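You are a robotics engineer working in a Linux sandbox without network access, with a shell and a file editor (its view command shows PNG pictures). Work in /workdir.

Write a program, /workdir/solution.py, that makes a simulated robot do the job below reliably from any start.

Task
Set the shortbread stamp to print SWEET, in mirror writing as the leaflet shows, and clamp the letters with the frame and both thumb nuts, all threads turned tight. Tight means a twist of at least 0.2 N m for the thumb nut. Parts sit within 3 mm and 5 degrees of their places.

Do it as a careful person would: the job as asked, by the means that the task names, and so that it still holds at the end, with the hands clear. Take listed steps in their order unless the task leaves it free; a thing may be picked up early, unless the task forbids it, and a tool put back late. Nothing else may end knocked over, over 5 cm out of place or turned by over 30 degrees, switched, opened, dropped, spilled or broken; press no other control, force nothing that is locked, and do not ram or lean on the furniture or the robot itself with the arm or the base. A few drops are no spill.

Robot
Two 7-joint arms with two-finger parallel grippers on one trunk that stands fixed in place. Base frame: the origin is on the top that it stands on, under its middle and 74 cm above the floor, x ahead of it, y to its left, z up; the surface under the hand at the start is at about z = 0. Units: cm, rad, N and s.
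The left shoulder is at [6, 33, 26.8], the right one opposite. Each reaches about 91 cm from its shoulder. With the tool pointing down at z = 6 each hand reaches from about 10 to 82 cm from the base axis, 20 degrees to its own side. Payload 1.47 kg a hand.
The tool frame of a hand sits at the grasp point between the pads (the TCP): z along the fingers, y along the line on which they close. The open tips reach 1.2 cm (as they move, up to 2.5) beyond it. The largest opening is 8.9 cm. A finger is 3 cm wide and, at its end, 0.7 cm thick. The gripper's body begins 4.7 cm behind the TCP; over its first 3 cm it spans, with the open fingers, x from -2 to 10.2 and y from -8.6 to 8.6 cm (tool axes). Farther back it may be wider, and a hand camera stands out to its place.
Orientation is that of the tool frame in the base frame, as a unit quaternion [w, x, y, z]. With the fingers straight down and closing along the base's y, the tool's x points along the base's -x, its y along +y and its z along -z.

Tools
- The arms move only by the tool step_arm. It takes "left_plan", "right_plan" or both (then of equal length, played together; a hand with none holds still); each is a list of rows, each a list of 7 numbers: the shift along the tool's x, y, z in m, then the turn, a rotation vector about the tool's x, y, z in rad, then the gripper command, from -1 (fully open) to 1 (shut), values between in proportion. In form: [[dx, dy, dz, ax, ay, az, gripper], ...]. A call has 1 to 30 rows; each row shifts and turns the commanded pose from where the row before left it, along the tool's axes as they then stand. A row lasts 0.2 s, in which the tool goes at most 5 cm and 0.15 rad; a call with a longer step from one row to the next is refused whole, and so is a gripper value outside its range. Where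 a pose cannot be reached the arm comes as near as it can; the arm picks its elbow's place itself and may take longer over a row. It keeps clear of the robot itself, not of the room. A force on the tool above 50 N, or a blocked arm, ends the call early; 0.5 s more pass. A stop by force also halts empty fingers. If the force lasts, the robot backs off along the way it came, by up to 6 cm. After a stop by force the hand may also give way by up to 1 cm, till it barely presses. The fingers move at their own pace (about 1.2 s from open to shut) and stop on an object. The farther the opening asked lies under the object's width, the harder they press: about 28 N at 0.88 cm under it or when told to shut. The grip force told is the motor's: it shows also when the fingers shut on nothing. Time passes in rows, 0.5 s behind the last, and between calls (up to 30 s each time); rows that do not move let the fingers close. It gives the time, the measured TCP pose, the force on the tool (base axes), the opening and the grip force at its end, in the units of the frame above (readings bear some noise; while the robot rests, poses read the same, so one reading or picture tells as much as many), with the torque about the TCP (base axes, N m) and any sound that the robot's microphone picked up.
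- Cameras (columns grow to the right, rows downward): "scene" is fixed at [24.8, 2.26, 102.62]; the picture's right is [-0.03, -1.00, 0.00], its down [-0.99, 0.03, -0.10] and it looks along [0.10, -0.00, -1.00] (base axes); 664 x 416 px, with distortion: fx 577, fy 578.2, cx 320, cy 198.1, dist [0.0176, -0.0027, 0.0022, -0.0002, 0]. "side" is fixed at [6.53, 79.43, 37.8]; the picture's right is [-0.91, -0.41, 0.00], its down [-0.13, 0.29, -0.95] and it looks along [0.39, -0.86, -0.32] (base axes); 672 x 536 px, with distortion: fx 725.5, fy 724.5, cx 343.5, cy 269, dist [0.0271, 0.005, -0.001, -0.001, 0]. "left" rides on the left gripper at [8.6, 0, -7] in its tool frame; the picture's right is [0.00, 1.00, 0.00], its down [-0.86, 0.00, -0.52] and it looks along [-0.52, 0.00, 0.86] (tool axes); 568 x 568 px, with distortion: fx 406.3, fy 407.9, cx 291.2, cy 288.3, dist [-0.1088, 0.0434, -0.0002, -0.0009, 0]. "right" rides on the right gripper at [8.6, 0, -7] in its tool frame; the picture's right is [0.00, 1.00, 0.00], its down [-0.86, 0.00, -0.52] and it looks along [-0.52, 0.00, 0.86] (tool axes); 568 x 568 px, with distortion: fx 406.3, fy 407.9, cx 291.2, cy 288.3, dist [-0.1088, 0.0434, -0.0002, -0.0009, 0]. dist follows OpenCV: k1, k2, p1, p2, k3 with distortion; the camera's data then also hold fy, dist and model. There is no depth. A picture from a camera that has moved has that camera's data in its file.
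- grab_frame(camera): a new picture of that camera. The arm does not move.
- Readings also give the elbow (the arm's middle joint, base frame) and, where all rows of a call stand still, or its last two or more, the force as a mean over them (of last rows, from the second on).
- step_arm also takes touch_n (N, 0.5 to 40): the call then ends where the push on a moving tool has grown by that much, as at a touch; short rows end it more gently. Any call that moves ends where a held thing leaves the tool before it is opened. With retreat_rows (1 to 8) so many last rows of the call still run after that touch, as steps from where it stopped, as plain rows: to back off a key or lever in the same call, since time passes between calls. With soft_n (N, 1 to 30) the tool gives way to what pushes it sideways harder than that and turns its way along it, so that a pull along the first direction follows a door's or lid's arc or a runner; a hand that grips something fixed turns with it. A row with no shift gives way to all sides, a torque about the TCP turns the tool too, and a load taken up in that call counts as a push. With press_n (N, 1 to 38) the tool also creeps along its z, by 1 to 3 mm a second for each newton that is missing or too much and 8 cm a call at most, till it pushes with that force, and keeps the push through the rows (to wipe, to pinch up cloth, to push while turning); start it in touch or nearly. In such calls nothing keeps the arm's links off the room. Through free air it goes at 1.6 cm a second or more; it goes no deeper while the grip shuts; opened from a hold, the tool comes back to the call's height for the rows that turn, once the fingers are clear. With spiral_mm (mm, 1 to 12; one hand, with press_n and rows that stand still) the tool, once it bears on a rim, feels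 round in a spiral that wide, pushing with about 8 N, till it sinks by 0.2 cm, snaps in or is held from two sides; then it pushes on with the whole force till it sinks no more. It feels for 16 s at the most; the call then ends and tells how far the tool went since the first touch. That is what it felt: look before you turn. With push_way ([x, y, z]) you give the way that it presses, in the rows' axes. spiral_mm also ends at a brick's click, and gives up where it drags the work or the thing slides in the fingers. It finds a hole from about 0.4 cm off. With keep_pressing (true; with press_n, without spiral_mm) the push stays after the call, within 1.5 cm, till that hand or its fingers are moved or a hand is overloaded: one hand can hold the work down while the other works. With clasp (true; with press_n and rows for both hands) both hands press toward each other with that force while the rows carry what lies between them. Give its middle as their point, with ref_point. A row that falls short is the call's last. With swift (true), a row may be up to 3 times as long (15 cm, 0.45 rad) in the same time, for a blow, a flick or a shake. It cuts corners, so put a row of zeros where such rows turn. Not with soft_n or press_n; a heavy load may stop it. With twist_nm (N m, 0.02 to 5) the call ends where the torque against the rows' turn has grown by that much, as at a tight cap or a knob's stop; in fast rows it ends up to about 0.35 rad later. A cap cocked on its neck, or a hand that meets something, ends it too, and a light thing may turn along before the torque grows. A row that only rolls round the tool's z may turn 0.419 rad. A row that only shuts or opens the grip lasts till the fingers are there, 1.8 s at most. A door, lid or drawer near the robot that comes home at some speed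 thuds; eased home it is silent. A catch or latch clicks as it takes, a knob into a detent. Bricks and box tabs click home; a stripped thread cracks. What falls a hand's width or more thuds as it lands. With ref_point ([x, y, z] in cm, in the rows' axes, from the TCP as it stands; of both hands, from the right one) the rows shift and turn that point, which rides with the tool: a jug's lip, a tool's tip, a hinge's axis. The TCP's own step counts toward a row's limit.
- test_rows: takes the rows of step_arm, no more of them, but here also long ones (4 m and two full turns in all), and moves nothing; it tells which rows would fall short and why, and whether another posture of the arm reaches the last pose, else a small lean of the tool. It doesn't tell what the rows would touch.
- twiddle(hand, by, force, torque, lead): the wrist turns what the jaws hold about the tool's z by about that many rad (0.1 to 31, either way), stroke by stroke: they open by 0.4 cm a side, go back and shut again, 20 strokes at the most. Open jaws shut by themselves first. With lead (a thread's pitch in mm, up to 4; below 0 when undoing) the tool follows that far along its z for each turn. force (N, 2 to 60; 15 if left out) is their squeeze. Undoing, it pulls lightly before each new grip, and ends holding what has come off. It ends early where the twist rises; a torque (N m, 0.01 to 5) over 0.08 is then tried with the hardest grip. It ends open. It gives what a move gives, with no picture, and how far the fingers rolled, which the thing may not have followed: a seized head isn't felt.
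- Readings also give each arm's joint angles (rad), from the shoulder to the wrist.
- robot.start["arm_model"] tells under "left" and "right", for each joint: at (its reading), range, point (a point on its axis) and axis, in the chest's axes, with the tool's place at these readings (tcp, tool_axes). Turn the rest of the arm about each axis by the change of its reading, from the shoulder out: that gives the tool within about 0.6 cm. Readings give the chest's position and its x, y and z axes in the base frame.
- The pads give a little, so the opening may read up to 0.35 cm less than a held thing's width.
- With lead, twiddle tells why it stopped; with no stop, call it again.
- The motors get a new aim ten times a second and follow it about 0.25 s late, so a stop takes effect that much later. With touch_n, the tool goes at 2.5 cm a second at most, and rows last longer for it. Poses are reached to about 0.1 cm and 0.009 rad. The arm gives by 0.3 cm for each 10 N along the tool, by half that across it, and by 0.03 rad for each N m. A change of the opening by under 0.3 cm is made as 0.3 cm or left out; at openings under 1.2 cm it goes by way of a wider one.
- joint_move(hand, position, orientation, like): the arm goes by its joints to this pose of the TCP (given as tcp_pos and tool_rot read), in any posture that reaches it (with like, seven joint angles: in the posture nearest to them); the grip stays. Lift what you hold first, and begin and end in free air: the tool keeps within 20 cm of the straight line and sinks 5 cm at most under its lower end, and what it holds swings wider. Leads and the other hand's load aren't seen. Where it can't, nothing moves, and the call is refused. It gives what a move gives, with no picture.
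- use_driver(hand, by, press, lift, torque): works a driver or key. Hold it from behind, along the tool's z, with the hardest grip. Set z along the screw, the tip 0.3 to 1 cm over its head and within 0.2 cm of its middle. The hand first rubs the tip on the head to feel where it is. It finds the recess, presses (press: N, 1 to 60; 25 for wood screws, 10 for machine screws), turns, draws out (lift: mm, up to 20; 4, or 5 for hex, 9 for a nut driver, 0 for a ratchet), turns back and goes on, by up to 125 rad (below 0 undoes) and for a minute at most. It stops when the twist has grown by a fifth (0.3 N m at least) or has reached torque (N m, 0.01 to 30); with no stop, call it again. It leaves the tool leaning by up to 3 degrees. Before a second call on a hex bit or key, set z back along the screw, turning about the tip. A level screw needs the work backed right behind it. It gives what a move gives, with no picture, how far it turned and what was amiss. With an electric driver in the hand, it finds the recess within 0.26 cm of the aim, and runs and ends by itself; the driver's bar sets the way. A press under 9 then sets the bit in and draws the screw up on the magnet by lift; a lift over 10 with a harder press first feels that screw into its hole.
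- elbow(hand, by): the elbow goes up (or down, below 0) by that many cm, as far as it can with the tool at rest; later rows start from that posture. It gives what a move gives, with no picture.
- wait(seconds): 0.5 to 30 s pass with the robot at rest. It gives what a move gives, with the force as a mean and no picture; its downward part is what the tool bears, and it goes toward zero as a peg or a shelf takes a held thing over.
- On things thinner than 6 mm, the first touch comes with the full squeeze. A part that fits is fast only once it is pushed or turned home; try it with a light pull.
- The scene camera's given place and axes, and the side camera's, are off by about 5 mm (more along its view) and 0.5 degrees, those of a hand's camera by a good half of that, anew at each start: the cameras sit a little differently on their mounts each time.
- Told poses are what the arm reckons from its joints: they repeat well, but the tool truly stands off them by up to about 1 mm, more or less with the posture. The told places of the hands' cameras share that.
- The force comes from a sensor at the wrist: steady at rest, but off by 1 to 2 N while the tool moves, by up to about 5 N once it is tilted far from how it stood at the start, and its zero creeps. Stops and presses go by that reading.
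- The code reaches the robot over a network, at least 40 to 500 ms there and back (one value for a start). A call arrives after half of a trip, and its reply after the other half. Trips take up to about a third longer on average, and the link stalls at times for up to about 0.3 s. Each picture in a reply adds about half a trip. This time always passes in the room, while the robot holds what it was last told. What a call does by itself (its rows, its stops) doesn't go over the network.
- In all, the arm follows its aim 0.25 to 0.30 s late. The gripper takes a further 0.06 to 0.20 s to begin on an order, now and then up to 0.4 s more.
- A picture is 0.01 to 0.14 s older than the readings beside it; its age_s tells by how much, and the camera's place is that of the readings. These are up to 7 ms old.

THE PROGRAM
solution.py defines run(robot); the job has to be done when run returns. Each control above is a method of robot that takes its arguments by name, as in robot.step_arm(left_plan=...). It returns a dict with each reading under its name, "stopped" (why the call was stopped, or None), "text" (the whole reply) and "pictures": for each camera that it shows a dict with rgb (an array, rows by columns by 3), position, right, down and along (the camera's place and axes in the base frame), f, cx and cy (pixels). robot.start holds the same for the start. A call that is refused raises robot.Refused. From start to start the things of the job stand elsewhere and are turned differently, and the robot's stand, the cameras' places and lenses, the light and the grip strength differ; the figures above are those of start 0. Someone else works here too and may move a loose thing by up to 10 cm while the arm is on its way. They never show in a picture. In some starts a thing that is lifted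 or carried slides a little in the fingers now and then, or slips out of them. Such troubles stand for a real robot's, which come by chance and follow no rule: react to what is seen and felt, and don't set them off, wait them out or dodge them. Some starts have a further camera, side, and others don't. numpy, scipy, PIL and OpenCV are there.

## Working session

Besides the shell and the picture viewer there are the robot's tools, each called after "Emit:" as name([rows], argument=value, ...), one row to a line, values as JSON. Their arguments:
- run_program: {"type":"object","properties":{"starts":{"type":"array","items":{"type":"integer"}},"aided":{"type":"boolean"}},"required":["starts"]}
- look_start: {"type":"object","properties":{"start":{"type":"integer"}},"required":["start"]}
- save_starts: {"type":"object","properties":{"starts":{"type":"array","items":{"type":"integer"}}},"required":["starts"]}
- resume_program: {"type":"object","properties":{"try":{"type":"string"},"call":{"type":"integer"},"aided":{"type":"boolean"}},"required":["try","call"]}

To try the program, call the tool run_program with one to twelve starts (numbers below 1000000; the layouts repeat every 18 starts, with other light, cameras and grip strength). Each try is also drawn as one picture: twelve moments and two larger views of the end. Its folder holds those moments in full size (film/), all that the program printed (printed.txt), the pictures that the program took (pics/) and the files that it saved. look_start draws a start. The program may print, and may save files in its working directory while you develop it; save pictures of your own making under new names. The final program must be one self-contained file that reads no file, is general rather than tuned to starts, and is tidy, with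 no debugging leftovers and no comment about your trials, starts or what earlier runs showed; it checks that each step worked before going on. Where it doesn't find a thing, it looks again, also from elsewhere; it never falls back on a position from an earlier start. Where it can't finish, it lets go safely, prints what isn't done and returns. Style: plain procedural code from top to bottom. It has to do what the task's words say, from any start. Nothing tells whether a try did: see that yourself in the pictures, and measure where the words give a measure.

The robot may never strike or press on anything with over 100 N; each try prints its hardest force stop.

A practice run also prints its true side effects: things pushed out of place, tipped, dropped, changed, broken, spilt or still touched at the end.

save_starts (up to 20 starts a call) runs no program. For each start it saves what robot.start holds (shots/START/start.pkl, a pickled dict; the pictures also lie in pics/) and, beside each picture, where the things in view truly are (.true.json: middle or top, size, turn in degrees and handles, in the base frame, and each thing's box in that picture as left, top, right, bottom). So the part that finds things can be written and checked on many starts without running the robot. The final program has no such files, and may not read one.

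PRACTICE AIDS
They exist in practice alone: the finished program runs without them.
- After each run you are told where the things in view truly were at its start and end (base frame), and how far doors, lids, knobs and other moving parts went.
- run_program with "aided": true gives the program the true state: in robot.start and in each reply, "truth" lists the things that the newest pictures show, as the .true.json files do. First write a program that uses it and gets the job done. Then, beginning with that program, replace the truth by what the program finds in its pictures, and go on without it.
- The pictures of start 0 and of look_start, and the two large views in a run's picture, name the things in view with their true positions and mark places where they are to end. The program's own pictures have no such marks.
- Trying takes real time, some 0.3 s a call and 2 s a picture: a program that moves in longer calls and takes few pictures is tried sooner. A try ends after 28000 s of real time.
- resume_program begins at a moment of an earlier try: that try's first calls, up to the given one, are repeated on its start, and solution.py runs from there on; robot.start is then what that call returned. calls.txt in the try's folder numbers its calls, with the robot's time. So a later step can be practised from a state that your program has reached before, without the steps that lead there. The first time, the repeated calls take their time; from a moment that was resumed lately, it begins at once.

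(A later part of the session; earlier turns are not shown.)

```bash
cd /workdir && wc src/*.py && cat src/p1_shapes.py src/p2_vision.py
```

```text
  264  1505 10363 src/p1_shapes.py
  351  2183 16671 src/p2_vision.py
  321  1644 13333 src/p3_motion.py
  377  2184 17550 src/p4_finding.py
  306  1903 14196 src/p5_handling.py
  350  1865 15118 src/p6_job.py
 1969 11284 87231 total
"""Set a shortbread stamp to print SWEET and clamp the letters.

Every part is found by fitting its known shape to the hand cameras' pictures.
The block is laid flat on a free spot, the tiles go into its pockets in the
leaflet's order, the frame goes over them and both thumb nuts are turned tight
while the other hand holds the block.

Lengths are in cm, angles in rad. A pose is a 4 x 4 matrix. A box is the 4 x 4
matrix that maps the cube [-1, 1]^3 onto it. A thing is a dict with its kind
and its pose; a view is a picture with the pose of its camera.
"""
import itertools

import cv2
import numpy as np
from scipy.spatial.transform import Rotation

HANDS = ("left", "right")
OTHER = {"left": "right", "right": "left"}
WORD = "SWEET"

# All that is known about the robot and the things; filled in by run().
NOW = {}


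class Setback(Exception):
    """A step did not work out and has to be begun again."""


# ------------------------------------------------------------------ geometry

CUBE = np.array([(*corner, 1.0) for corner in itertools.product((-1, 1), repeat=3)]).T
FINGERS_DOWN = np.diag([-1.0, 1.0, -1.0, 1.0])


def shift(x=0.0, y=0.0, z=0.0):
    pose = np.eye(4)
    pose[:3, 3] = x, y, z
    return pose


def turn(x=0.0, y=0.0, z=0.0):
    """The pose that turns by the rotation vector (x, y, z)."""
    pose = np.eye(4)
    pose[:3, :3] = cv2.Rodrigues(np.array([x, y, z], float))[0]
    return pose


def nudge(step):
    """The pose of six numbers: a shift and a rotation vector."""
    pose = turn(*step[3:])
    pose[:3, 3] = step[:3]
    return pose


def inverse(pose):
    return np.linalg.inv(pose)


def offset(first, second):
    """The six numbers that lead from one pose to another, in the first one's axes."""
    between = inverse(first) @ second
    return np.r_[between[:3, 3], Rotation.from_matrix(between[:3, :3]).as_rotvec()]


def carry(pose, points):
    return np.asarray(points, float) @ pose[:3, :3].T + pose[:3, 3]


def length(vectors):
    return np.linalg.norm(vectors, axis=-1)


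def heading(pose):
    return np.arctan2(pose[1, 0], pose[0, 0])


def lean(pose):
    """The angle between a pose's z axis and the vertical."""
    return np.arccos(np.clip(pose[2, 2], -1, 1))


def wrap(angle):
    return (angle + np.pi) % (2 * np.pi) - np.pi


def angles(count):
    return np.arange(count) * 2 * np.pi / count


def box(x, y, z):
    """The box that spans these three ranges; a single number stands for plus and minus it."""
    spans = np.array([(-span, span) if np.isscalar(span) else span for span in (x, y, z)], float)
    result = np.diag([*np.abs(spans[:, 1] - spans[:, 0]) / 2, 1.0])
    result[:3, 3] = spans.mean(axis=1)
    return result


def corners(boxes):
    return (boxes @ CUBE)[:, :3].transpose(0, 2, 1)


def in_box_units(boxes, points):
    back = inverse(boxes)
    return points @ back[:, :3, :3].transpose(0, 2, 1) + back[:, None, :3, 3]


def hidden(boxes, eye, points):
    """For each point, whether a box stands between it and the eye."""
    start = in_box_units(boxes, points)
    way = in_box_units(boxes, eye[None]) - start + 1e-9
    low, high = (-1 - start) / way, (1 - start) / way
    enter = np.maximum(np.minimum(low, high).max(axis=2), 0)
    leave = np.minimum(np.maximum(low, high).min(axis=2), 1)
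    return ((leave - enter) * length(points - eye) > 0.02).any(axis=0)


def distances(boxes, points):
    """The distance of each point from the nearest box; below zero inside one."""
    half = np.linalg.norm(boxes[:, :3, :3], axis=1)[:, None]
    beyond = (np.abs(in_box_units(boxes, points)) - 1) * half
    return (length(np.maximum(beyond, 0)) + np.minimum(beyond.max(axis=2), 0)).min(axis=0)


# -------------------------------------------------------------------- shapes
# A tile's and a nut's origin is its middle; that of the block, the frame and
# the board is the middle of the top face. A letter stands upright along y.

BOARD_TOP = 0.8
BLOCK_HEIGHT = 2.4
POCKET_PITCH = 1.95
POCKET_DEPTH = 0.8
STUD_X = 7.8
STUD_HEIGHT = 1.5
THREAD_PITCH = 0.1
FRAME_HEIGHT = 0.5
NUT_RADIUS = 1.2
NUT_HALF = 0.55
TILE_HALF = 1.4
FOOT_TOP = -0.6
BODY_TOP = 1.08

STROKES = {
    "S": [[(-0.5, 0.35), (-0.2, 0.6), (0.2, 0.6), (0.5, 0.33), (0.3, 0.08),
           (-0.3, -0.08), (-0.5, -0.33), (-0.2, -0.6), (0.2, -0.6), (0.5, -0.35)]],
    "W": [[(-0.5, 0.6), (-0.27, -0.6), (0, 0.25), (0.27, -0.6), (0.5, 0.6)]],
    "E": [[(-0.42, 0.6), (0.42, 0.6), (0.42, -0.6), (-0.42, -0.6)], [(0.42, 0), (-0.25, 0)]],
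    "T": [[(-0.5, 0.6), (0.5, 0.6)], [(0, 0.6), (0, -0.6)]],
    "A": [[(-0.5, -0.6), (0, 0.6), (0.5, -0.6)], [(-0.3, -0.2), (0.3, -0.2)]],
    "L": [[(0.4, 0.6), (0.4, -0.6), (-0.45, -0.6)]],
}
COLOUR = {"S": "red", "W": "blue", "E": "yellow", "T": "green",
          "A": "orange", "L": "purple", "nut": "yellow"}


def tile_boxes(letter):
    """A tile's foot, its body and the strokes of its mirrored letter, less their round edges."""
    boxes = [box(0.76, 1.16, (-1.36, FOOT_TOP)), box(0.76, 0.85, (FOOT_TOP, BODY_TOP))]
    for stroke in STROKES[letter]:
        for (x0, y0), (x1, y1) in zip(stroke, stroke[1:]):
            place = shift((x0 + x1) / 2, (y0 + y1) / 2) @ turn(z=np.arctan2(y1 - y0, x1 - x0))
            half = np.hypot(x1 - x0, y1 - y0) / 2 + 0.04
            boxes.append(place @ box(half, 0.1, (BODY_TOP, 1.33)))
    return np.array(boxes)


BOXES = {letter: tile_boxes(letter) for letter in STROKES}
BOXES["nut"] = np.array([turn(z=angle) @ box(1.14, 0.47, NUT_HALF) for angle in angles(8)[:4]])
BOXES["block"] = np.array([box(9.5, 2.5, (-BLOCK_HEIGHT, 0))]
                          + [shift(x) @ box(0.3, 0.3, (0, STUD_HEIGHT)) for x in (-STUD_X, STUD_X)])
BOXES["frame"] = np.array([box(9.5, 2.2, (-FRAME_HEIGHT, 0))])
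BOXES["board"] = np.array([box(33, 8, (-BOARD_TOP, 0))]
                          + [shift(x, 4.25) @ box(0.4, 3.2, (0, 1.2)) for x in (15.8, 27.2)])
# The leaflet leans back from the board's far edge on a stand, in front of a wall.
SHEET = shift(0, 7.8, -BOARD_TOP) @ turn(x=np.pi / 3)
LEAFLET = np.array([SHEET @ box(21, (0, 30.7), (-9, 0))])
DRAWINGS = np.array([SHEET @ box(21, (3.2, 30.7), 0.1)])
WALL = np.array([box(200, (29, 60), 100)])


def finger_reach(gap):
    """How far the finger tips stand beyond the TCP; they swing on 5.5 cm links."""
    return np.sqrt(5.5 ** 2 - (gap / 2 - 0.894) ** 2) - 2.97


def finger_boxes(gap):
    """Tip plate, rib and link of both fingers, in the tool frame."""
    tip, inner = finger_reach(gap), gap / 2
    one = [box(1.6, (inner, inner + 0.7), (tip - 4.1, tip)),
           box(0.9, (inner + 0.7, inner + 1.4), (tip - 4.1, tip - 1.05)),
           box(1.5, (inner + 0.1, inner + 1.9), (tip - 7.5, tip - 4.1)),
           box(1.5, (inner + 1.9, inner + 5.2), (tip - 8.5, tip - 5.3))]
    return np.array(one + [np.diag([1.0, -1, 1, 1]) @ part for part in one])


def line(start, end, count, bright=(0, 0, 0)):
    """Samples of an edge: each row holds a point, the edge's way and its brighter side."""
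    start, end = np.array(start, float), np.array(end, float)
    way = (end - start) / length(end - start)
    return np.array([[*(start + share * (end - start)), *way, *bright]
                     for share in (np.arange(count) + 1) / (count + 1)])


def rim(x, y, z, spacing, at=0.0, bright_outside=0):
    """Samples of a level rectangle with half sides x and y, centred on (at, 0)."""
    sides = []
    for sign in (-1, 1):
        bright = sign * bright_outside
        sides.append(line((at - x, sign * y, z), (at + x, sign * y, z),
                          int(2 * x / spacing), (0, bright, 0)))
        sides.append(line((at + sign * x, -y, z), (at + sign * x, y, z),
                          int(2 * y / spacing), (bright, 0, 0)))
    return np.vstack(sides)


def ring(radius, z, count, at=0.0, bright_outside=0):
    """Samples of a level circle centred on (at, 0)."""
    return np.array([[at + radius * c, radius * s, z, -s, c, 0,
                      bright_outside * c, bright_outside * s, 0]
                     for c, s in zip(np.cos(angles(count)), np.sin(angles(count)))])


def moved_edges(pose, edges):
    return np.hstack([carry(pose, edges[:, :3]),
                      edges[:, 3:6] @ pose[:3, :3].T, edges[:, 6:] @ pose[:3, :3].T])


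def tile_edges():
    edges = [rim(0.78, 1.18, -1.38, 0.12), rim(0.78, 0.88, BODY_TOP, 0.12)]
    for x, y in itertools.product((-0.78, 0.78), (-1, 1)):
        edges.append(line((x, 1.18 * y, -1.38), (x, 1.18 * y, FOOT_TOP), 4))
        edges.append(line((x, 0.88 * y, FOOT_TOP), (x, 0.88 * y, BODY_TOP), 10))
        edges.append(line((x, 1.18 * y, FOOT_TOP), (0, 1.18 * y, FOOT_TOP), 5))
    return np.vstack(edges)


def finger_edges(gap):
    """The straight parts of the fingers' outline as the hand's own camera sees them."""
    tip, edges = finger_reach(gap), []
    for side in (-1, 1):
        pad, back, rib = (side * (gap / 2 + out) for out in (0.015, 0.71, 1.41))
        edges += [line((-1.5, pad, tip - 0.5), (-1.5, pad, tip - 3.5), 24, (0, -side, 0)),
                  line((-1.2, pad, tip - 0.1), (1.2, pad, tip - 0.1), 20, (0, -side, 0)),
                  line((1.58, back, tip - 0.3), (1.58, back, tip - 1.5), 12, (0, side, 0)),
                  line((0.77, rib, tip - 1.4), (0.77, rib, tip - 2.9), 14, (0, side, 0)),
                  line((1.48, pad + side * 0.3, tip - 0.115),
                       (1.48, pad + side * 0.65, tip - 0.115), 8, (1, 0, 1))]
    return np.vstack(edges)


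POCKET_X = [(2 - index) * POCKET_PITCH for index in range(len(WORD))]
EDGES = {letter: tile_edges() for letter in STROKES}
EDGES["nut"] = np.vstack([ring(NUT_RADIUS, NUT_HALF, 72), ring(0.31, NUT_HALF, 24, 0, 1)])
EDGES["block"] = np.vstack([rim(9.5, 2.5, 0, 0.3)]
                           + [rim(0.85, 1.25, 0, 0.2, x, 1) for x in POCKET_X])
EDGES["frame"] = np.vstack([rim(9.5, 2.2, 0, 0.3), rim(4.84, 0.985, 0, 0.2)]
                           + [ring(0.37, 0, 12, x) for x in (-STUD_X, STUD_X)])
EDGES["board"] = rim(33, 8, 0, 0.6)

# The leaflet's steps: each part with its seat in the block's frame. Seen from
# above, the word runs from right to left.
STEPS = ([(letter, shift(x, 0, TILE_HALF - POCKET_DEPTH)) for letter, x in zip(WORD, POCKET_X)]
         + [("frame", shift(z=FRAME_HEIGHT))]
         + [("nut", shift(x, 0, FRAME_HEIGHT + NUT_HALF)) for x in (STUD_X, -STUD_X)])


# ------------------------------------------------------------------ pictures

# Typical (log red/green, log blue/green) of each colour, once the cast is taken out.
CHROMA = {
    "teal": [(-0.38, -0.04)],
    "wood": [(0.25, -0.37), (0.3, -0.45)],
    "grey": [(0.04, -0.04), (0.0, -0.19)],
    "red": [(0.85, -0.12), (1.05, -0.3), (0.7, -0.2)],
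    "blue": [(-0.5, 0.4), (-0.2, 0.32), (-0.05, 0.19)],
    "yellow": [(0.26, -0.9), (0.33, -1.25), (0.13, -0.66)],
    "green": [(-0.58, -0.52), (-0.35, -0.68), (-0.19, -0.56), (-0.38, -0.38)],
    "orange": [(0.56, -0.58), (0.68, -0.78)],
    "purple": [(0.35, 0.55), (0.2, 0.42)],
}


def chroma_of(rgb):
    logs = np.log(cv2.GaussianBlur(rgb.astype(np.float32), (0, 0), 0.7) + 6)
    return logs[..., ::2] - logs[..., 1:2]


def colour_cast(picture):
    """How a camera shifts the colours, judged by the wooden top."""
    away = chroma_of(picture["rgb"])[::3, ::3].reshape(-1, 2) - CHROMA["wood"][0]
    cast = np.zeros(2)
    for radius in (0.2, 0.12, 0.08):
        near = length(away - cast) < radius
        if near.sum() > 300:
            cast = np.median(away[near], axis=0)
    return cast


def told_pose(picture):
    pose = shift(*picture["position"])
    axes = np.array([picture["right"], picture["down"], picture["along"]]).T
    pose[:3, :3] = Rotation.from_matrix(axes).as_matrix()
    return pose


def make_view(picture, pose, cast):
    """A picture with its camera's pose and, per colour, how much each pixel is of it."""
    chroma = chroma_of(picture["rgb"]) - np.float32(cast)
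    away = {name: np.min([length(chroma - np.float32(one)) for one in typical], axis=0)
            for name, typical in CHROMA.items()}
    nearest, second = np.sort(list(away.values()), axis=0)[:2]
    masks = {name: np.clip(0.5 + (np.where(own > nearest, nearest, second) - own) / 0.25, 0, 1)
             for name, own in away.items()}
    return {"pose": pose, "back": inverse(pose), "masks": masks,
            "rgb": cv2.GaussianBlur(picture["rgb"].astype(np.float32), (0, 0), 0.6),
            "focal": np.array([picture["f"], picture.get("fy", picture["f"])]),
            "centre": np.array([picture["cx"], picture["cy"]]),
            "dist": np.array(picture.get("dist", np.zeros(5)), float),
            "size": np.array(nearest.shape[::-1]), "free": np.ones_like(nearest)}


def project(view, points):
    """Pixels of points; those behind or far beside the camera land far outside."""
    local = carry(view["back"], points)
    plane = np.clip(local[..., :2] / np.maximum(local[..., 2:], 0.5), -8, 8)
    x, y = plane[..., 0], plane[..., 1]
    k1, k2, p1, p2, k3 = view["dist"]
    r2 = np.minimum(x * x + y * y, 1.5)
    radial = 1 + r2 * (k1 + r2 * (k2 + r2 * k3))
    bent = np.stack([x * radial + 2 * p1 * x * y + p2 * (r2 + 2 * x * x),
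                     y * radial + p1 * (r2 + 2 * y * y) + 2 * p2 * x * y], axis=-1)
    return bent * view["focal"] + view["centre"]


def at_height(view, pixel, z):
    """The point at height z that is seen at this pixel."""
    (fx, fy), (cx, cy) = view["focal"], view["centre"]
    lens = np.array([[fx, 0, cx], [0, fy, cy], [0, 0, 1]])
    x, y = cv2.undistortPoints(np.array([[pixel]], float), lens, view["dist"]).ravel()
    eye, way = view["pose"][:3, 3], view["pose"][:3, :3] @ (x, y, 1)
    return eye + way * (z - eye[2]) / min(way[2], -0.05)


def read(image, pixels, how=cv2.INTER_LINEAR):
    """An image's values at a list or a grid of pixels; zero outside it."""
    grid = np.float32(pixels if pixels.ndim == 3 else pixels[None])
    values = cv2.remap(image, grid, None, how)
    return values if pixels.ndim == 3 else values[0]


def paint(canvas, solids, value):
    """Fill the convex outline of each group of pixels."""
    for pixels in np.int32(np.round(np.asarray(solids) * 16)):
        cv2.fillConvexPoly(canvas, cv2.convexHull(pixels), value, cv2.LINE_8, 4)


def covered(view, boxes, grow):
    """The mask of these boxes in a view, grown by so many pixels."""
    canvas = np.zeros(view["free"].shape, np.uint8)
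    paint(canvas, project(view, corners(boxes)), 1)
    return np.float32(cv2.dilate(canvas, np.ones((2 * grow + 1, 2 * grow + 1), np.uint8)))


# ----------------------------------------------------- fitting shapes by edges

def find_edges(view, edges, pose, blockers, reach):
    """Look for each visible edge sample within reach pixels to either side.

    Gives how far off each is found, whether it is found at all, and how its
    pixel moves with the six numbers of a nudge of the pose.
    """
    points = carry(pose, edges[:, :3])
    pixels = project(view, points)
    seen = (read(view["free"], pixels) > 0.99) & ((pixels > 5) & (pixels < view["size"] - 6)).all(1)
    if len(blockers):
        seen &= ~hidden(blockers, view["pose"][:3, 3], points)
    if not seen.any():
        return np.zeros(0), np.zeros(0, bool), np.zeros((0, 6))
    edges, points, pixels = edges[seen], points[seen], pixels[seen]
    slope = (project(view, points[:, None] + 0.01 * pose[:3, :3].T) - pixels[:, None]) / 0.01
    along = np.einsum("na,nap->np", edges[:, 3:6], slope)
    along /= length(along)[:, None] + 1e-9
    across = along[:, ::-1] * (-1, 1)
    pull = np.einsum("nap,np->na", slope, across)

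    steps = np.arange(-reach - 1, reach + 1.1, 0.5)
    path = pixels[:, None] + steps[:, None] * across[:, None]
    profile = sum(read(view["rgb"], np.clip(path + side * along[:, None], 2, view["size"] - 3),
                       cv2.INTER_CUBIC) for side in (-1, 0, 1)) / 3
    change = profile[:, 2:] - profile[:, :-2]
    brighter = np.sign((pull * edges[:, 6:]).sum(axis=1))[:, None]
    strength = length(change)
    before, here, after = strength[:, :-2], strength[:, 1:-1], strength[:, 2:]
    peak = (here >= before) & (here >= after) & (change[:, 1:-1].sum(axis=2) * brighter >= 0)
    merit = peak * np.minimum(here, 25) * np.exp(-0.5 * (steps[2:-2] / reach) ** 2)
    best = np.arange(len(merit)), merit.argmax(axis=1)
    fine = (before - after)[best] / (2 * (before - 2 * here + after)[best] - 1e-6)
    miss = steps[2:-2][best[1]] + 0.5 * np.clip(fine, -1, 1)
    found = peak[best] & (here[best] > 3.5)
    return miss, found, np.hstack([pull, np.cross(edges[:, :3], pull)])


def fit_edges(views, edges, own_boxes, pose, slack, reaches, blockers=()):
    """Move a pose until its edges lie on those in the pictures.

    slack tells how far it may be off in each of its six numbers. Gives the pose,
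    the share of the visible edge samples that fit, and how many those are.
    """
    start = pose
    for reach in reaches:
        solids = np.array([*(pose @ part for part in own_boxes), *blockers])
        results = [find_edges(view, edges, pose, solids, reach) for view in views]
        miss, found, jacobian = (np.concatenate(part) for part in zip(*results))
        prior = np.diag((reach / 2 / np.array(slack)) ** 2)
        step, gone = np.zeros(6), offset(start, pose)
        for width in (1.0, 0.6, 0.4, 0.25, 0.25):
            weight = found / (1 + ((miss - jacobian @ step) / (width * reach)) ** 2) ** 2
            step = np.linalg.solve(jacobian.T * weight @ jacobian + prior,
                                   jacobian.T @ (weight * miss) - prior @ gone)
        pose = pose @ nudge(step)
    good = int((found & (np.abs(miss - jacobian @ step) < 0.9)).sum())
    return pose, good / max(len(miss), 1), good


def calibrate(picture, told, gap):
    """The true pose of a hand's camera in the tool frame, from where it sees the fingers."""
    view = make_view(picture, np.eye(4), (0, 0))
    edges = moved_edges(inverse(told), finger_edges(gap))
    slack = (0.5, 0.5, 0.5, 0.005, 0.005, 0.005)
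    aside, fits = np.linspace(-1.05, 1.05, 7), []
    for start in sorted(itertools.product(aside, aside, (-1, 0, 1)), key=length):
        fits.append(fit_edges([view], edges, (), shift(*start), slack, (16, 8, 4, 2, 2)))
        pose, share, _ = max(fits, key=lambda fit: fit[2])
        if len(fits) >= 9 and share > 0.93:
            break
    return told @ inverse(pose), share


# -------------------------------------------- fitting tiles and nuts by colour

NUT_RINGS = np.array([ring(radius, z, 16)[:, :3] for radius, z in
                      ((NUT_RADIUS, NUT_HALF), (0.31, NUT_HALF), (NUT_RADIUS + 0.02, -NUT_HALF))])
# The ways in which a tile can rest on a level top: upright, on its four sides, on its letter.
RESTS = [np.eye(4), turn(y=np.pi / 2), turn(y=-np.pi / 2),
         turn(x=1.75), turn(x=-1.75), turn(x=np.pi)]
ANY_WAY = np.eye(6)
ON_THE_LEVEL = ANY_WAY[[0, 1, 5]]
LAYERS = (255 * np.eye(4)).tolist()


def over(plate, point, margin=0.0):
    """Whether a point lies within the outline of the block or the frame."""
    return (np.abs(carry(inverse(plate["pose"]), point)[:2]) < np.add((9.5, 2.5), margin)).all()


def cut_out(view, colour, point, others):
    """The part of a view around a point: its tones, its mask of a colour, and which pixels count.

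    Pixels that the fingers or other things may cover do not.
    """
    scale = view["focal"][0] / max(carry(view["back"], point)[2], 5.0)
    pitch = max(1.0, scale / 16)
    side = int(5.6 * scale / pitch)
    origin = project(view, point) - pitch * side / 2
    grid = origin + pitch * np.stack(np.meshgrid(np.arange(side), np.arange(side)), axis=-1)
    mask = read(view["masks"][colour], grid)
    tones = np.log(read(view["rgb"], grid).mean(axis=2) + 10)
    patch = {"view": view, "origin": origin, "pitch": pitch, "mask": mask, "tones": tones,
             "counts": read(view["free"], grid), "sunk to": -np.inf}
    for other in others:
        if other["kind"] in COLOUR:
            if length(other["pose"][:3, 3] - point) > 8:
                continue
            cover = draw(patch, other["kind"], other["pose"]).sum(axis=2).clip(0, 1)
        elif over(other, point):
            if other["kind"] == "block" or "seat" in other:
                patch["sunk to"] = max(patch["sunk to"], other["pose"][2, 3])
            continue
        else:
            cover = read(covered(view, other["pose"] @ BOXES[other["kind"]], 0), grid)
        cover = cv2.dilate(cover, np.ones((3, 3)))
        patch["counts"] *= 1 - (cover if COLOUR.get(other["kind"]) == colour else cover * (1 - mask))
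    return patch


def draw(patch, kind, pose):
    """A thing as a patch would show it, in four layers.

    Three hold its coloured faces, by their direction. The last holds what may be
    of any colour: a tile's letter, or a nut's shiny side.
    """
    view, side = patch["view"], len(patch["mask"])
    canvas = np.zeros((4 * side, 4 * side, 4), np.uint8)
    eye = carry(inverse(pose), view["pose"][:3, 3])
    if kind == "nut":
        points = carry(pose, NUT_RINGS * (1, 1, np.sign(eye[2])))
    else:
        points = corners(pose @ BOXES[kind])
    points[..., 2] = np.maximum(points[..., 2], patch["sunk to"])
    solids = (project(view, points) - patch["origin"]) / patch["pitch"] * 4 + 1.5
    if kind == "nut":
        shapes = [(np.vstack(solids[::2]), 3), (solids[0], 2), (solids[1], 0)]
    else:
        shapes = [(solid[CUBE[axis] * (eye[axis] + 1e-9) > 0], axis)
                  for solid in solids[:2] for axis in np.argsort(np.abs(eye))]
        shapes += [(stroke, 3) for stroke in solids[2:]]
        if eye[2] < 0:
            shapes = shapes[6:] + shapes[3:6] + shapes[:3]
    for pixels, layer in shapes:
        paint(canvas, [pixels], LAYERS[layer])
    return np.float32(cv2.resize(canvas, (side, side), interpolation=cv2.INTER_AREA)) / 255


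def compare(patch, kind, pose):
    """Per pixel: how the drawn outline misses the colour, and how the tones vary within a face."""
    layers = cv2.GaussianBlur(draw(patch, kind, pose), (0, 0), 0.8)
    whole = layers.sum(axis=2)
    near = cv2.dilate(whole, np.ones((7, 7))) * patch["counts"]
    outline = (whole - layers[..., 3] - patch["mask"] * (1 - layers[..., 3])) * near
    # Blur lets a colour's mask grow or shrink a little all round.
    border = 4 * whole * (1 - whole) * near
    outline -= border * np.clip((border * outline).sum() / ((border ** 2).sum() + 1), -0.4, 0.3)
    inside = patch["counts"] * np.clip(5 * whole - 4, 0, 1)
    faces, tones = (layers * inside[..., None]).reshape(-1, 4), (patch["tones"] * inside).ravel()
    even = faces @ np.linalg.solve(faces.T @ faces + 0.01 * np.eye(4), faces.T @ tones)
    shading = 1.5 * (even - tones).reshape(inside.shape)
    return np.dstack([outline, shading]), (whole * patch["counts"]).sum()


def differences(patches, kind, pose, blur):
    return np.concatenate([cv2.GaussianBlur(compare(patch, kind, pose)[0], (0, 0), blur).ravel()
                           for patch in patches])


def misfit(patches, kind, pose):
    """How badly a thing at this pose explains the patches: 0 is perfect, 1 not at all."""
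    errors, areas = zip(*(compare(patch, kind, pose) for patch in patches))
    return (1 + sum((error ** 2).sum() for error in errors)) / (1 + sum(areas))


def fit_colour(patches, kind, pose, ways, blurs=(1.5, 1.5, 1.0, 1.0, 0.5)):
    """Move a pose until the drawn thing matches the patches.

    ways lists the shifts and turns that are allowed, each as six numbers in base axes.
    """
    for blur in blurs:
        probes = 0.04 * np.hstack([ways[:, :3] @ pose[:3, :3], ways[:, 3:] @ pose[:3, :3]])
        error = differences(patches, kind, pose, blur)
        jacobian = np.array([differences(patches, kind, pose @ nudge(probe), blur)
                             - differences(patches, kind, pose @ nudge(-probe), blur)
                             for probe in probes]).T / 2
        step = np.linalg.solve(jacobian.T @ jacobian + 0.03 * np.eye(len(ways)), -jacobian.T @ error)
        pose = pose @ nudge(step @ probes)
    return pose


def underside(kind, pose):
    """The height of a thing's lowest point."""
    return corners(pose @ BOXES[kind])[..., 2].min()


def guesses(patch, kind, point, floors):
    """Poses in which the thing may rest near a point, each slid onto the patch's colour."""
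    if kind == "nut":
        tilts = (np.pi / 2, 0.4) if len(floors) > 1 else (np.pi / 2,)
        attitudes = [np.eye(4)] + [turn(z=angle) @ turn(x=tilt) for angle in angles(8) for tilt in tilts]
    else:
        attitudes = [turn(z=angle) @ rest for rest in RESTS for angle in angles(20)]
    view, margin = patch["view"], len(patch["mask"]) // 5
    seen = np.pad((2 * patch["mask"] - 1) * patch["counts"], margin)
    poses = []
    for attitude in attitudes:
        height = -underside(kind, attitude)
        pose = shift(*at_height(view, project(view, point), floors[0] + height)) @ attitude
        match = cv2.matchTemplate(seen, draw(patch, kind, pose)[..., :3].sum(axis=2), cv2.TM_CCORR)
        slide = np.array(cv2.minMaxLoc(cv2.GaussianBlur(match, (0, 0), 1.5))[3]) - margin
        pixel = project(view, point) + slide * patch["pitch"]
        poses += [shift(*at_height(view, pixel, floor + height)) @ attitude for floor in floors]
    return poses


def doubt(fit):
    """A fit's misfit, and more for a tilted nut, whose shiny side fits nearly anything."""
    return fit["misfit"] + 0.08 * lean(fit["pose"]) * (fit["kind"] == "nut")


def identify(views, colour, point, floors, others, hints=()):
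    """The tile or nut of this colour near a point, resting about at one of these heights.

    hints are things that it may well be.
    """
    patches = [cut_out(view, colour, point, others) for view in views]
    ways = ANY_WAY if len(views) > 1 else ON_THE_LEVEL
    fits = []
    for kind in (kind for kind in COLOUR if COLOUR[kind] == colour):
        starts = []
        for pose in sorted(guesses(patches[0], kind, point, floors),
                           key=lambda pose: misfit(patches, kind, pose)):
            if all(length(offset(pose, other)[3:]) > 0.35 for other in starts):
                starts.append(pose)
            if len(starts) == (3 if kind == "nut" else 8):
                break
        for pose in starts + [hint["pose"] for hint in hints if hint["kind"] == kind]:
            pose = fit_colour(patches, kind, pose, ways)
            if kind == "nut":
                twins = [pose if pose[2, 2] > 0 else pose @ turn(x=np.pi)]
            else:
                twins = [pose, pose @ turn(z=np.pi)]
            fits += [{"kind": kind, "pose": twin, "misfit": misfit(patches, kind, twin)}
                     for twin in twins]
    fits.sort(key=doubt)
    for fit in fits[:3]:
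        fit["pose"] = fit_colour(patches, fit["kind"], fit["pose"], ways, (1.0, 0.5, 0.5))
        fit["misfit"] = misfit(patches, fit["kind"], fit["pose"])
    return min(fits[:3], key=doubt)
```

```bash
cd /workdir && cat src/p3_motion.py
```

```text
# ------------------------------------------------------- reach and clearance

# The hand behind its fingers as balls (x, y, z, radius) in the tool frame.
HAND_BALLS = np.array([(0, -3, -7.3, 3.0), (0, 3, -7.3, 3.0), (0, -2, -11, 3.8), (0, 2, -11, 3.8),
                       (0, 0, -15, 4.7), (0, 0, -19, 5.5), (0, 0, -25, 5.5), (9.4, 0, -8.4, 2.4),
                       (6, 0, -11, 1.2), (-4.4, -1.2, -10.2, 2.5), (-4.4, 1.2, -10.2, 2.5)])
CUBE_EDGES = np.array([[*np.roll((share, a, b), roll), 1.0] for share in np.linspace(-1, 1, 9)
                       for a in (-1, 1) for b in (-1, 1) for roll in range(3)]).T
TABLE = np.array([box(300, 300, (-50, 0))])
TRUNK = box((-40, 8), 45, (-50, 100))


def hand_down(x, y, z, yaw, pitch=0.0):
    """A tool pose with the fingers down; at yaw 0 the camera is on the robot's side.

    A positive pitch swings the fingers toward the camera's side.
    """
    return shift(x, y, z) @ turn(z=yaw) @ FINGERS_DOWN @ turn(y=pitch)


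def arm_chain(hand, joints):
    """The tool's pose and each joint's point and axis at these joint angles."""
    model, chain = NOW["arms"][hand], NOW["chest"]
    points, axes = [], []
    for point, axis, angle in zip(model["point"], model["axis"], joints - np.array(model["at"])):
        points.append(carry(chain, point))
        axes.append(chain[:3, :3] @ axis)
        link = turn(*np.multiply(axis, angle))
        link[:3, 3] = point - link[:3, :3] @ point
        chain = chain @ link
    tool = shift(*model["tcp"])
    tool[:3, :3] = np.transpose(model["tool_axes"])
    return chain @ tool, np.array(points), np.array(axes)


def shoulder(hand):
    return carry(NOW["chest"], NOW["arms"][hand]["point"][0])


def posture(hand, goal):
    """Joint angles, elbow up, that put the tool at a pose; None if it is out of easy reach."""
    limits = np.array(NOW["arms"][hand]["range"]) + (0.08, -0.08)
    out = goal[:3, 3] - shoulder(hand)
    joints = np.array([np.arctan2(out[1], out[0]) * NOW["arms"][hand]["axis"][0][2],
                       0, 0, 2.2, 0, 0.94, 0])
    tool, _, axes = arm_chain(hand, joints)
    joints[6] = wrap(heading(goal) - heading(tool)) * np.sign(axes[6, 2])
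    for _ in range(25):
        tool, points, axes = arm_chain(hand, joints)
        error = np.r_[(goal - tool)[:3, 3] / 30, tool[:3, :3] @ offset(tool, goal)[3:]]
        if length(error) < 1e-3:
            return joints if joints[3] > 0.7 and joints[5] > 0.25 else None
        jacobian = np.vstack([np.cross(axes, tool[:3, 3] - points).T / 30, axes.T])
        jacobian[:, 2] = 0
        step = jacobian.T @ np.linalg.solve(jacobian @ jacobian.T + 1e-4 * np.eye(6), error)
        joints += step / max(1, np.abs(step).max() / 0.4)
        joints = np.r_[np.clip(joints, *limits.T)[:6], wrap(joints[6])]
    return None


def solid_boxes(thing):
    """A thing's boxes in the base frame, with a tile's letter as one box."""
    boxes = BOXES[thing["kind"]]
    if thing["kind"] in STROKES:
        boxes = np.array([*boxes[:2], box(0.6, 0.7, (BODY_TOP, TILE_HALF))])
    return thing["pose"] @ boxes


def edge_points(boxes):
    return (boxes @ CUBE_EDGES)[:, :3].transpose(0, 2, 1).reshape(-1, 3)


def space_between(boxes, things):
    """The least distance between some boxes and any of these things, up to 6 cm."""
    points = edge_points(boxes)
    least = 6.0
    for thing in things:
        others = solid_boxes(thing)
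        near = distances(others, points).min()
        if near < 6:
            least = min(least, near, distances(boxes, edge_points(others)).min())
    return least


def furniture():
    """The boxes of what stands high behind the board."""
    return NOW["board"] @ np.vstack([LEAFLET, WALL])


def ground():
    return np.vstack([TABLE, NOW["board"] @ BOXES["board"]])


def rest_of_robot(hand):
    """The boxes that an arm leaves to the trunk and to the other arm."""
    x, y, _ = shoulder(OTHER[hand])
    return np.array([TRUNK, shift(x, y) @ box(15, 15, 100), shift(0, y + 35 * np.sign(y)) @ box(45, 30, 100)])


def arm_space(hand, joints):
    """How far the arm and the hand's body stay from everything, less what is wanted."""
    tool, points, _ = arm_chain(hand, joints)
    forearm = np.linspace(points[5], points[3], 6)
    centres = np.vstack([carry(tool, HAND_BALLS[:, :3]), forearm])
    radii = np.r_[HAND_BALLS[:, 3], np.full(len(forearm), 6.5)]
    low = np.vstack([ground()] + [solid_boxes(thing) for thing in NOW["things"]])
    return min((distances(low, centres) - radii).min() - 0.7,
               (distances(furniture(), centres) - radii).min() - 1.0,
               (distances(rest_of_robot(hand), centres) - radii)[:len(HAND_BALLS) + 1].min())


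def finger_space(tool, gap, but=()):
    """How far the fingers stay from all things but some; the ground may come very near."""
    boxes = tool @ finger_boxes(gap)
    points = edge_points(boxes)
    beside = np.vstack([points + (0.2 * np.cos(a), 0.2 * np.sin(a), 0) for a in angles(4)])
    if distances(ground(), beside[beside[:, 2] < points[:, 2].min() + 2.5]).min() < 0.1:
        return -1.0
    return min(space_between(boxes, all_but(*but)), distances(furniture(), points).min() - 0.5)


def feasible(hand, tool):
    """Whether a hand can take a pose, and has not just failed to get to one like it."""
    misses = [offset(tool, barred) for barred in NOW["barred"][hand]]
    if any(length(miss[:3]) < 3 and length(miss[3:]) < 0.15 for miss in misses):
        return False
    joints = posture(hand, tool)
    return joints is not None and arm_space(hand, joints) > 0


def all_but(*some):
    return [thing for thing in NOW["things"] if not any(thing is one for one in some)]


def name_of(kind):
    return f"{kind} tile" if kind in STROKES else kind


def things_of(kind):
    return [thing for thing in NOW["things"] if thing["kind"] == kind]


# -------------------------------------------------------------------- moving

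WIDEST = 8.88
BODY_ROWS = 25  # the gripper's body may show in so many rows at the foot of a picture


def reading(hand, name):
    return np.array(NOW["reply"][f"{hand}_{name}"])


def tool_pose(hand):
    w, x, y, z = reading(hand, "tool_rot")
    pose = shift(*reading(hand, "tcp_pos"))
    pose[:3, :3] = Rotation.from_quat((x, y, z, w)).as_matrix()
    return pose


def settle():
    NOW["reply"] = NOW["robot"].wait(seconds=0.5)


def check_load(hand):
    """Raise a setback if what the hand held has left its fingers."""
    held = NOW["held"][hand]
    if held and ("left the tool" in NOW["reply"]["text"]
                 or reading(hand, "finger_gap") < held["width"] - 0.6):
        NOW["held"][hand] = None
        NOW["aim"][hand] = tool_pose(hand)
        raise Setback(f"the {name_of(held['kind'])} slipped out of the fingers")


def play(hand, steps, **options):
    """Run rows, each given as the six numbers of a nudge. Tells whether they ran to their end."""
    order = 1 - 2 * NOW["gap"][hand] / WIDEST
    rows = [[*np.multiply(step, (0.01, 0.01, 0.01, 1, 1, 1)).tolist(), float(order)] for step in steps]
    NOW["reply"] = NOW["robot"].step_arm(**{f"{hand}_plan": rows}, **options)
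    NOW["aim"][hand] = tool_pose(hand)
    check_load(hand)
    return not NOW["reply"]["stopped"] and "out of reach" not in NOW["reply"]["text"]


def glide(hand, goal, stride=1.5, **options):
    """Move the tool straight to a pose, stride cm a row. Tells whether it got there."""
    start = NOW["aim"][hand]
    way = offset(start, goal)
    count = int(max(1, np.ceil(length(way[:3]) / stride), np.ceil(length(way[3:]) / 0.12)))
    path = [start @ nudge(way * index / count) for index in range(count + 1)]
    steps = [offset(here, there) for here, there in zip(path, path[1:])]
    for first in range(0, count, 30):
        if not play(hand, steps[first:first + 30], **options):
            return False
    NOW["aim"][hand] = goal
    return True


def grip(hand, gap):
    """Open or shut the fingers; gives the opening that they came to."""
    if gap != NOW["gap"][hand]:
        NOW["gap"][hand] = gap
        glide(hand, NOW["aim"][hand])
    return float(reading(hand, "finger_gap"))


def upward(tool):
    """The way out from between things: up, but in the plane of the fingers."""
    way = (0, 0, 1) - tool[2, 1] * tool[:3, 1]
    return way / length(way)


def raised(tool, by):
    return shift(*by * upward(tool)) @ tool


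def load_boxes(hand, tool):
    """The boxes of the fingers and of what they hold, with the tool at a pose."""
    boxes = finger_boxes(max(NOW["gap"][hand], float(reading(hand, "finger_gap"))))
    held = NOW["held"][hand]
    return tool @ (boxes if held is None else np.vstack([boxes, solid_boxes(held)]))


def swing(hand, goal, joints):
    """Go to a pose by the joints. Tells whether the arm got there."""
    x, y, z, w = Rotation.from_matrix(goal[:3, :3]).as_quat().tolist()
    like = np.clip(joints, *np.transpose(NOW["arms"][hand]["range"]))
    try:
        NOW["reply"] = NOW["robot"].joint_move(hand=hand, position=goal[:3, 3].tolist(),
                                               orientation=[w, x, y, z], like=like.tolist())
    except NOW["robot"].Refused:
        return False
    check_load(hand)
    miss = offset(goal, tool_pose(hand))
    there = length(miss[:3]) < 0.3 and length(miss[3:]) < 0.02
    NOW["aim"][hand] = goal if there else tool_pose(hand)
    return there


def swing_is_clear(hand, first, last):
    """Whether arm, fingers and load pass over everything between two postures."""
    low = np.vstack([ground()] + [solid_boxes(thing) for thing in NOW["things"]])
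    spaces = []
    for joints in np.linspace(first, last, 3 + int(np.abs(last - first).max() / 0.12)):
        points = edge_points(load_boxes(hand, arm_chain(hand, joints)[0]))
        if distances(low, points).min() < 0.9 or points[:, 2].min() < 5.5:
            return False
        spaces.append(min(arm_space(hand, joints), distances(furniture(), points).min() - 1.0))
    return spaces[-1] > 0 and min(spaces) > min(spaces[0], spaces[-1], 1.5) - 0.3


def way_out(hand, tool, level, drawn_back):
    """Two poses: one that lifts fingers and load to a level, and one that may draw back from the leaflet."""
    lifted = raised(tool, max(0, level - corners(load_boxes(hand, tool))[..., 2].min()))
    back = drawn_back * max(0, 3 + carry(inverse(NOW["board"]), lifted[:3, 3])[1])
    return [lifted, shift(*-back * NOW["board"][:3, 1]) @ lifted]


def follow(hand, poses, **options):
    """Glide through some poses. Tells whether the tool got to the last."""
    return all(np.allclose(NOW["aim"][hand], pose, atol=0.004) or glide(hand, pose, **options)
               for pose in poses)


def cross_over(hand, goal):
    """Bring the tool up and, by the joints, across to above a pose. Tells whether it got there."""
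    start = NOW["aim"][hand]
    for level, drawn_back in ((6.5, False), (8, False), (7, True), (10, False), (13, False),
                              (13, True), (17, False), (22, True), (28, False)):
        leaving, coming = (way_out(hand, end, level, drawn_back) for end in (start, goal))
        first, last = posture(hand, leaving[-1]), posture(hand, coming[-1])
        joints = reading(hand, "joint angles")
        first = joints if first is None else np.r_[first[:6], joints[6] + wrap(first[6] - joints[6])]
        if (last is not None and posture(hand, coming[0]) is not None and swing_is_clear(hand, first, last)
                and follow(hand, leaving) and any(swing(hand, coming[-1], last) for _ in range(2))):
            return follow(hand, coming[:1])
    return False


def travel(hand, goal):
    """Bring the tool to a pose: up, across and down."""
    start = NOW["aim"][hand]
    near = length((goal - start)[:2, 3]) < 2.5 and length(offset(start, goal)[3:]) < 0.3
    if not ((near or cross_over(hand, goal)) and follow(hand, [goal], touch_n=8)):
        NOW["barred"][hand].append(goal)
        raise Setback(f"the {hand} hand finds no free way")


def park(hand):
    """Put a hand out of the other's way, beside its own shoulder."""
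    x, y, _ = shoulder(hand)
    travel(hand, hand_down(x + 20, y + 19 * np.sign(y), 28, 1.2 * np.sign(y), 0.3))


def refine_mount(hand, picture):
    """Learn from a picture of the open fingers how the camera sits, unless that is well known."""
    if NOW["mount fit"][hand] < 0.93 and NOW["gap"][hand] == WIDEST:
        mount, share = calibrate(picture, NOW["told mount"][hand], float(reading(hand, "finger_gap")))
        if share > NOW["mount fit"][hand]:
            NOW["mount"][hand], NOW["mount fit"][hand] = mount, share


def hand_view(hand, picture):
    """The view of a hand's picture; the picture's axes tell the tool's turn most finely."""
    tool = told_pose(picture) @ inverse(NOW["told mount"][hand])
    tool[:3, 3] = reading(hand, "tcp_pos")
    view = make_view(picture, tool @ NOW["mount"][hand], NOW["cast"][hand])
    view["tool"] = tool
    view["free"] = 1 - covered(view, tool @ finger_boxes(float(reading(hand, "finger_gap"))), 2)
    view["free"][-BODY_ROWS:] = 0
    return view


def look(hand):
    """A view from a hand's camera, taken at rest."""
    settle()
    check_load(hand)
    picture = NOW["robot"].grab_frame(camera=hand)["pictures"][hand]
    refine_mount(hand, picture)
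    return hand_view(hand, picture)
```

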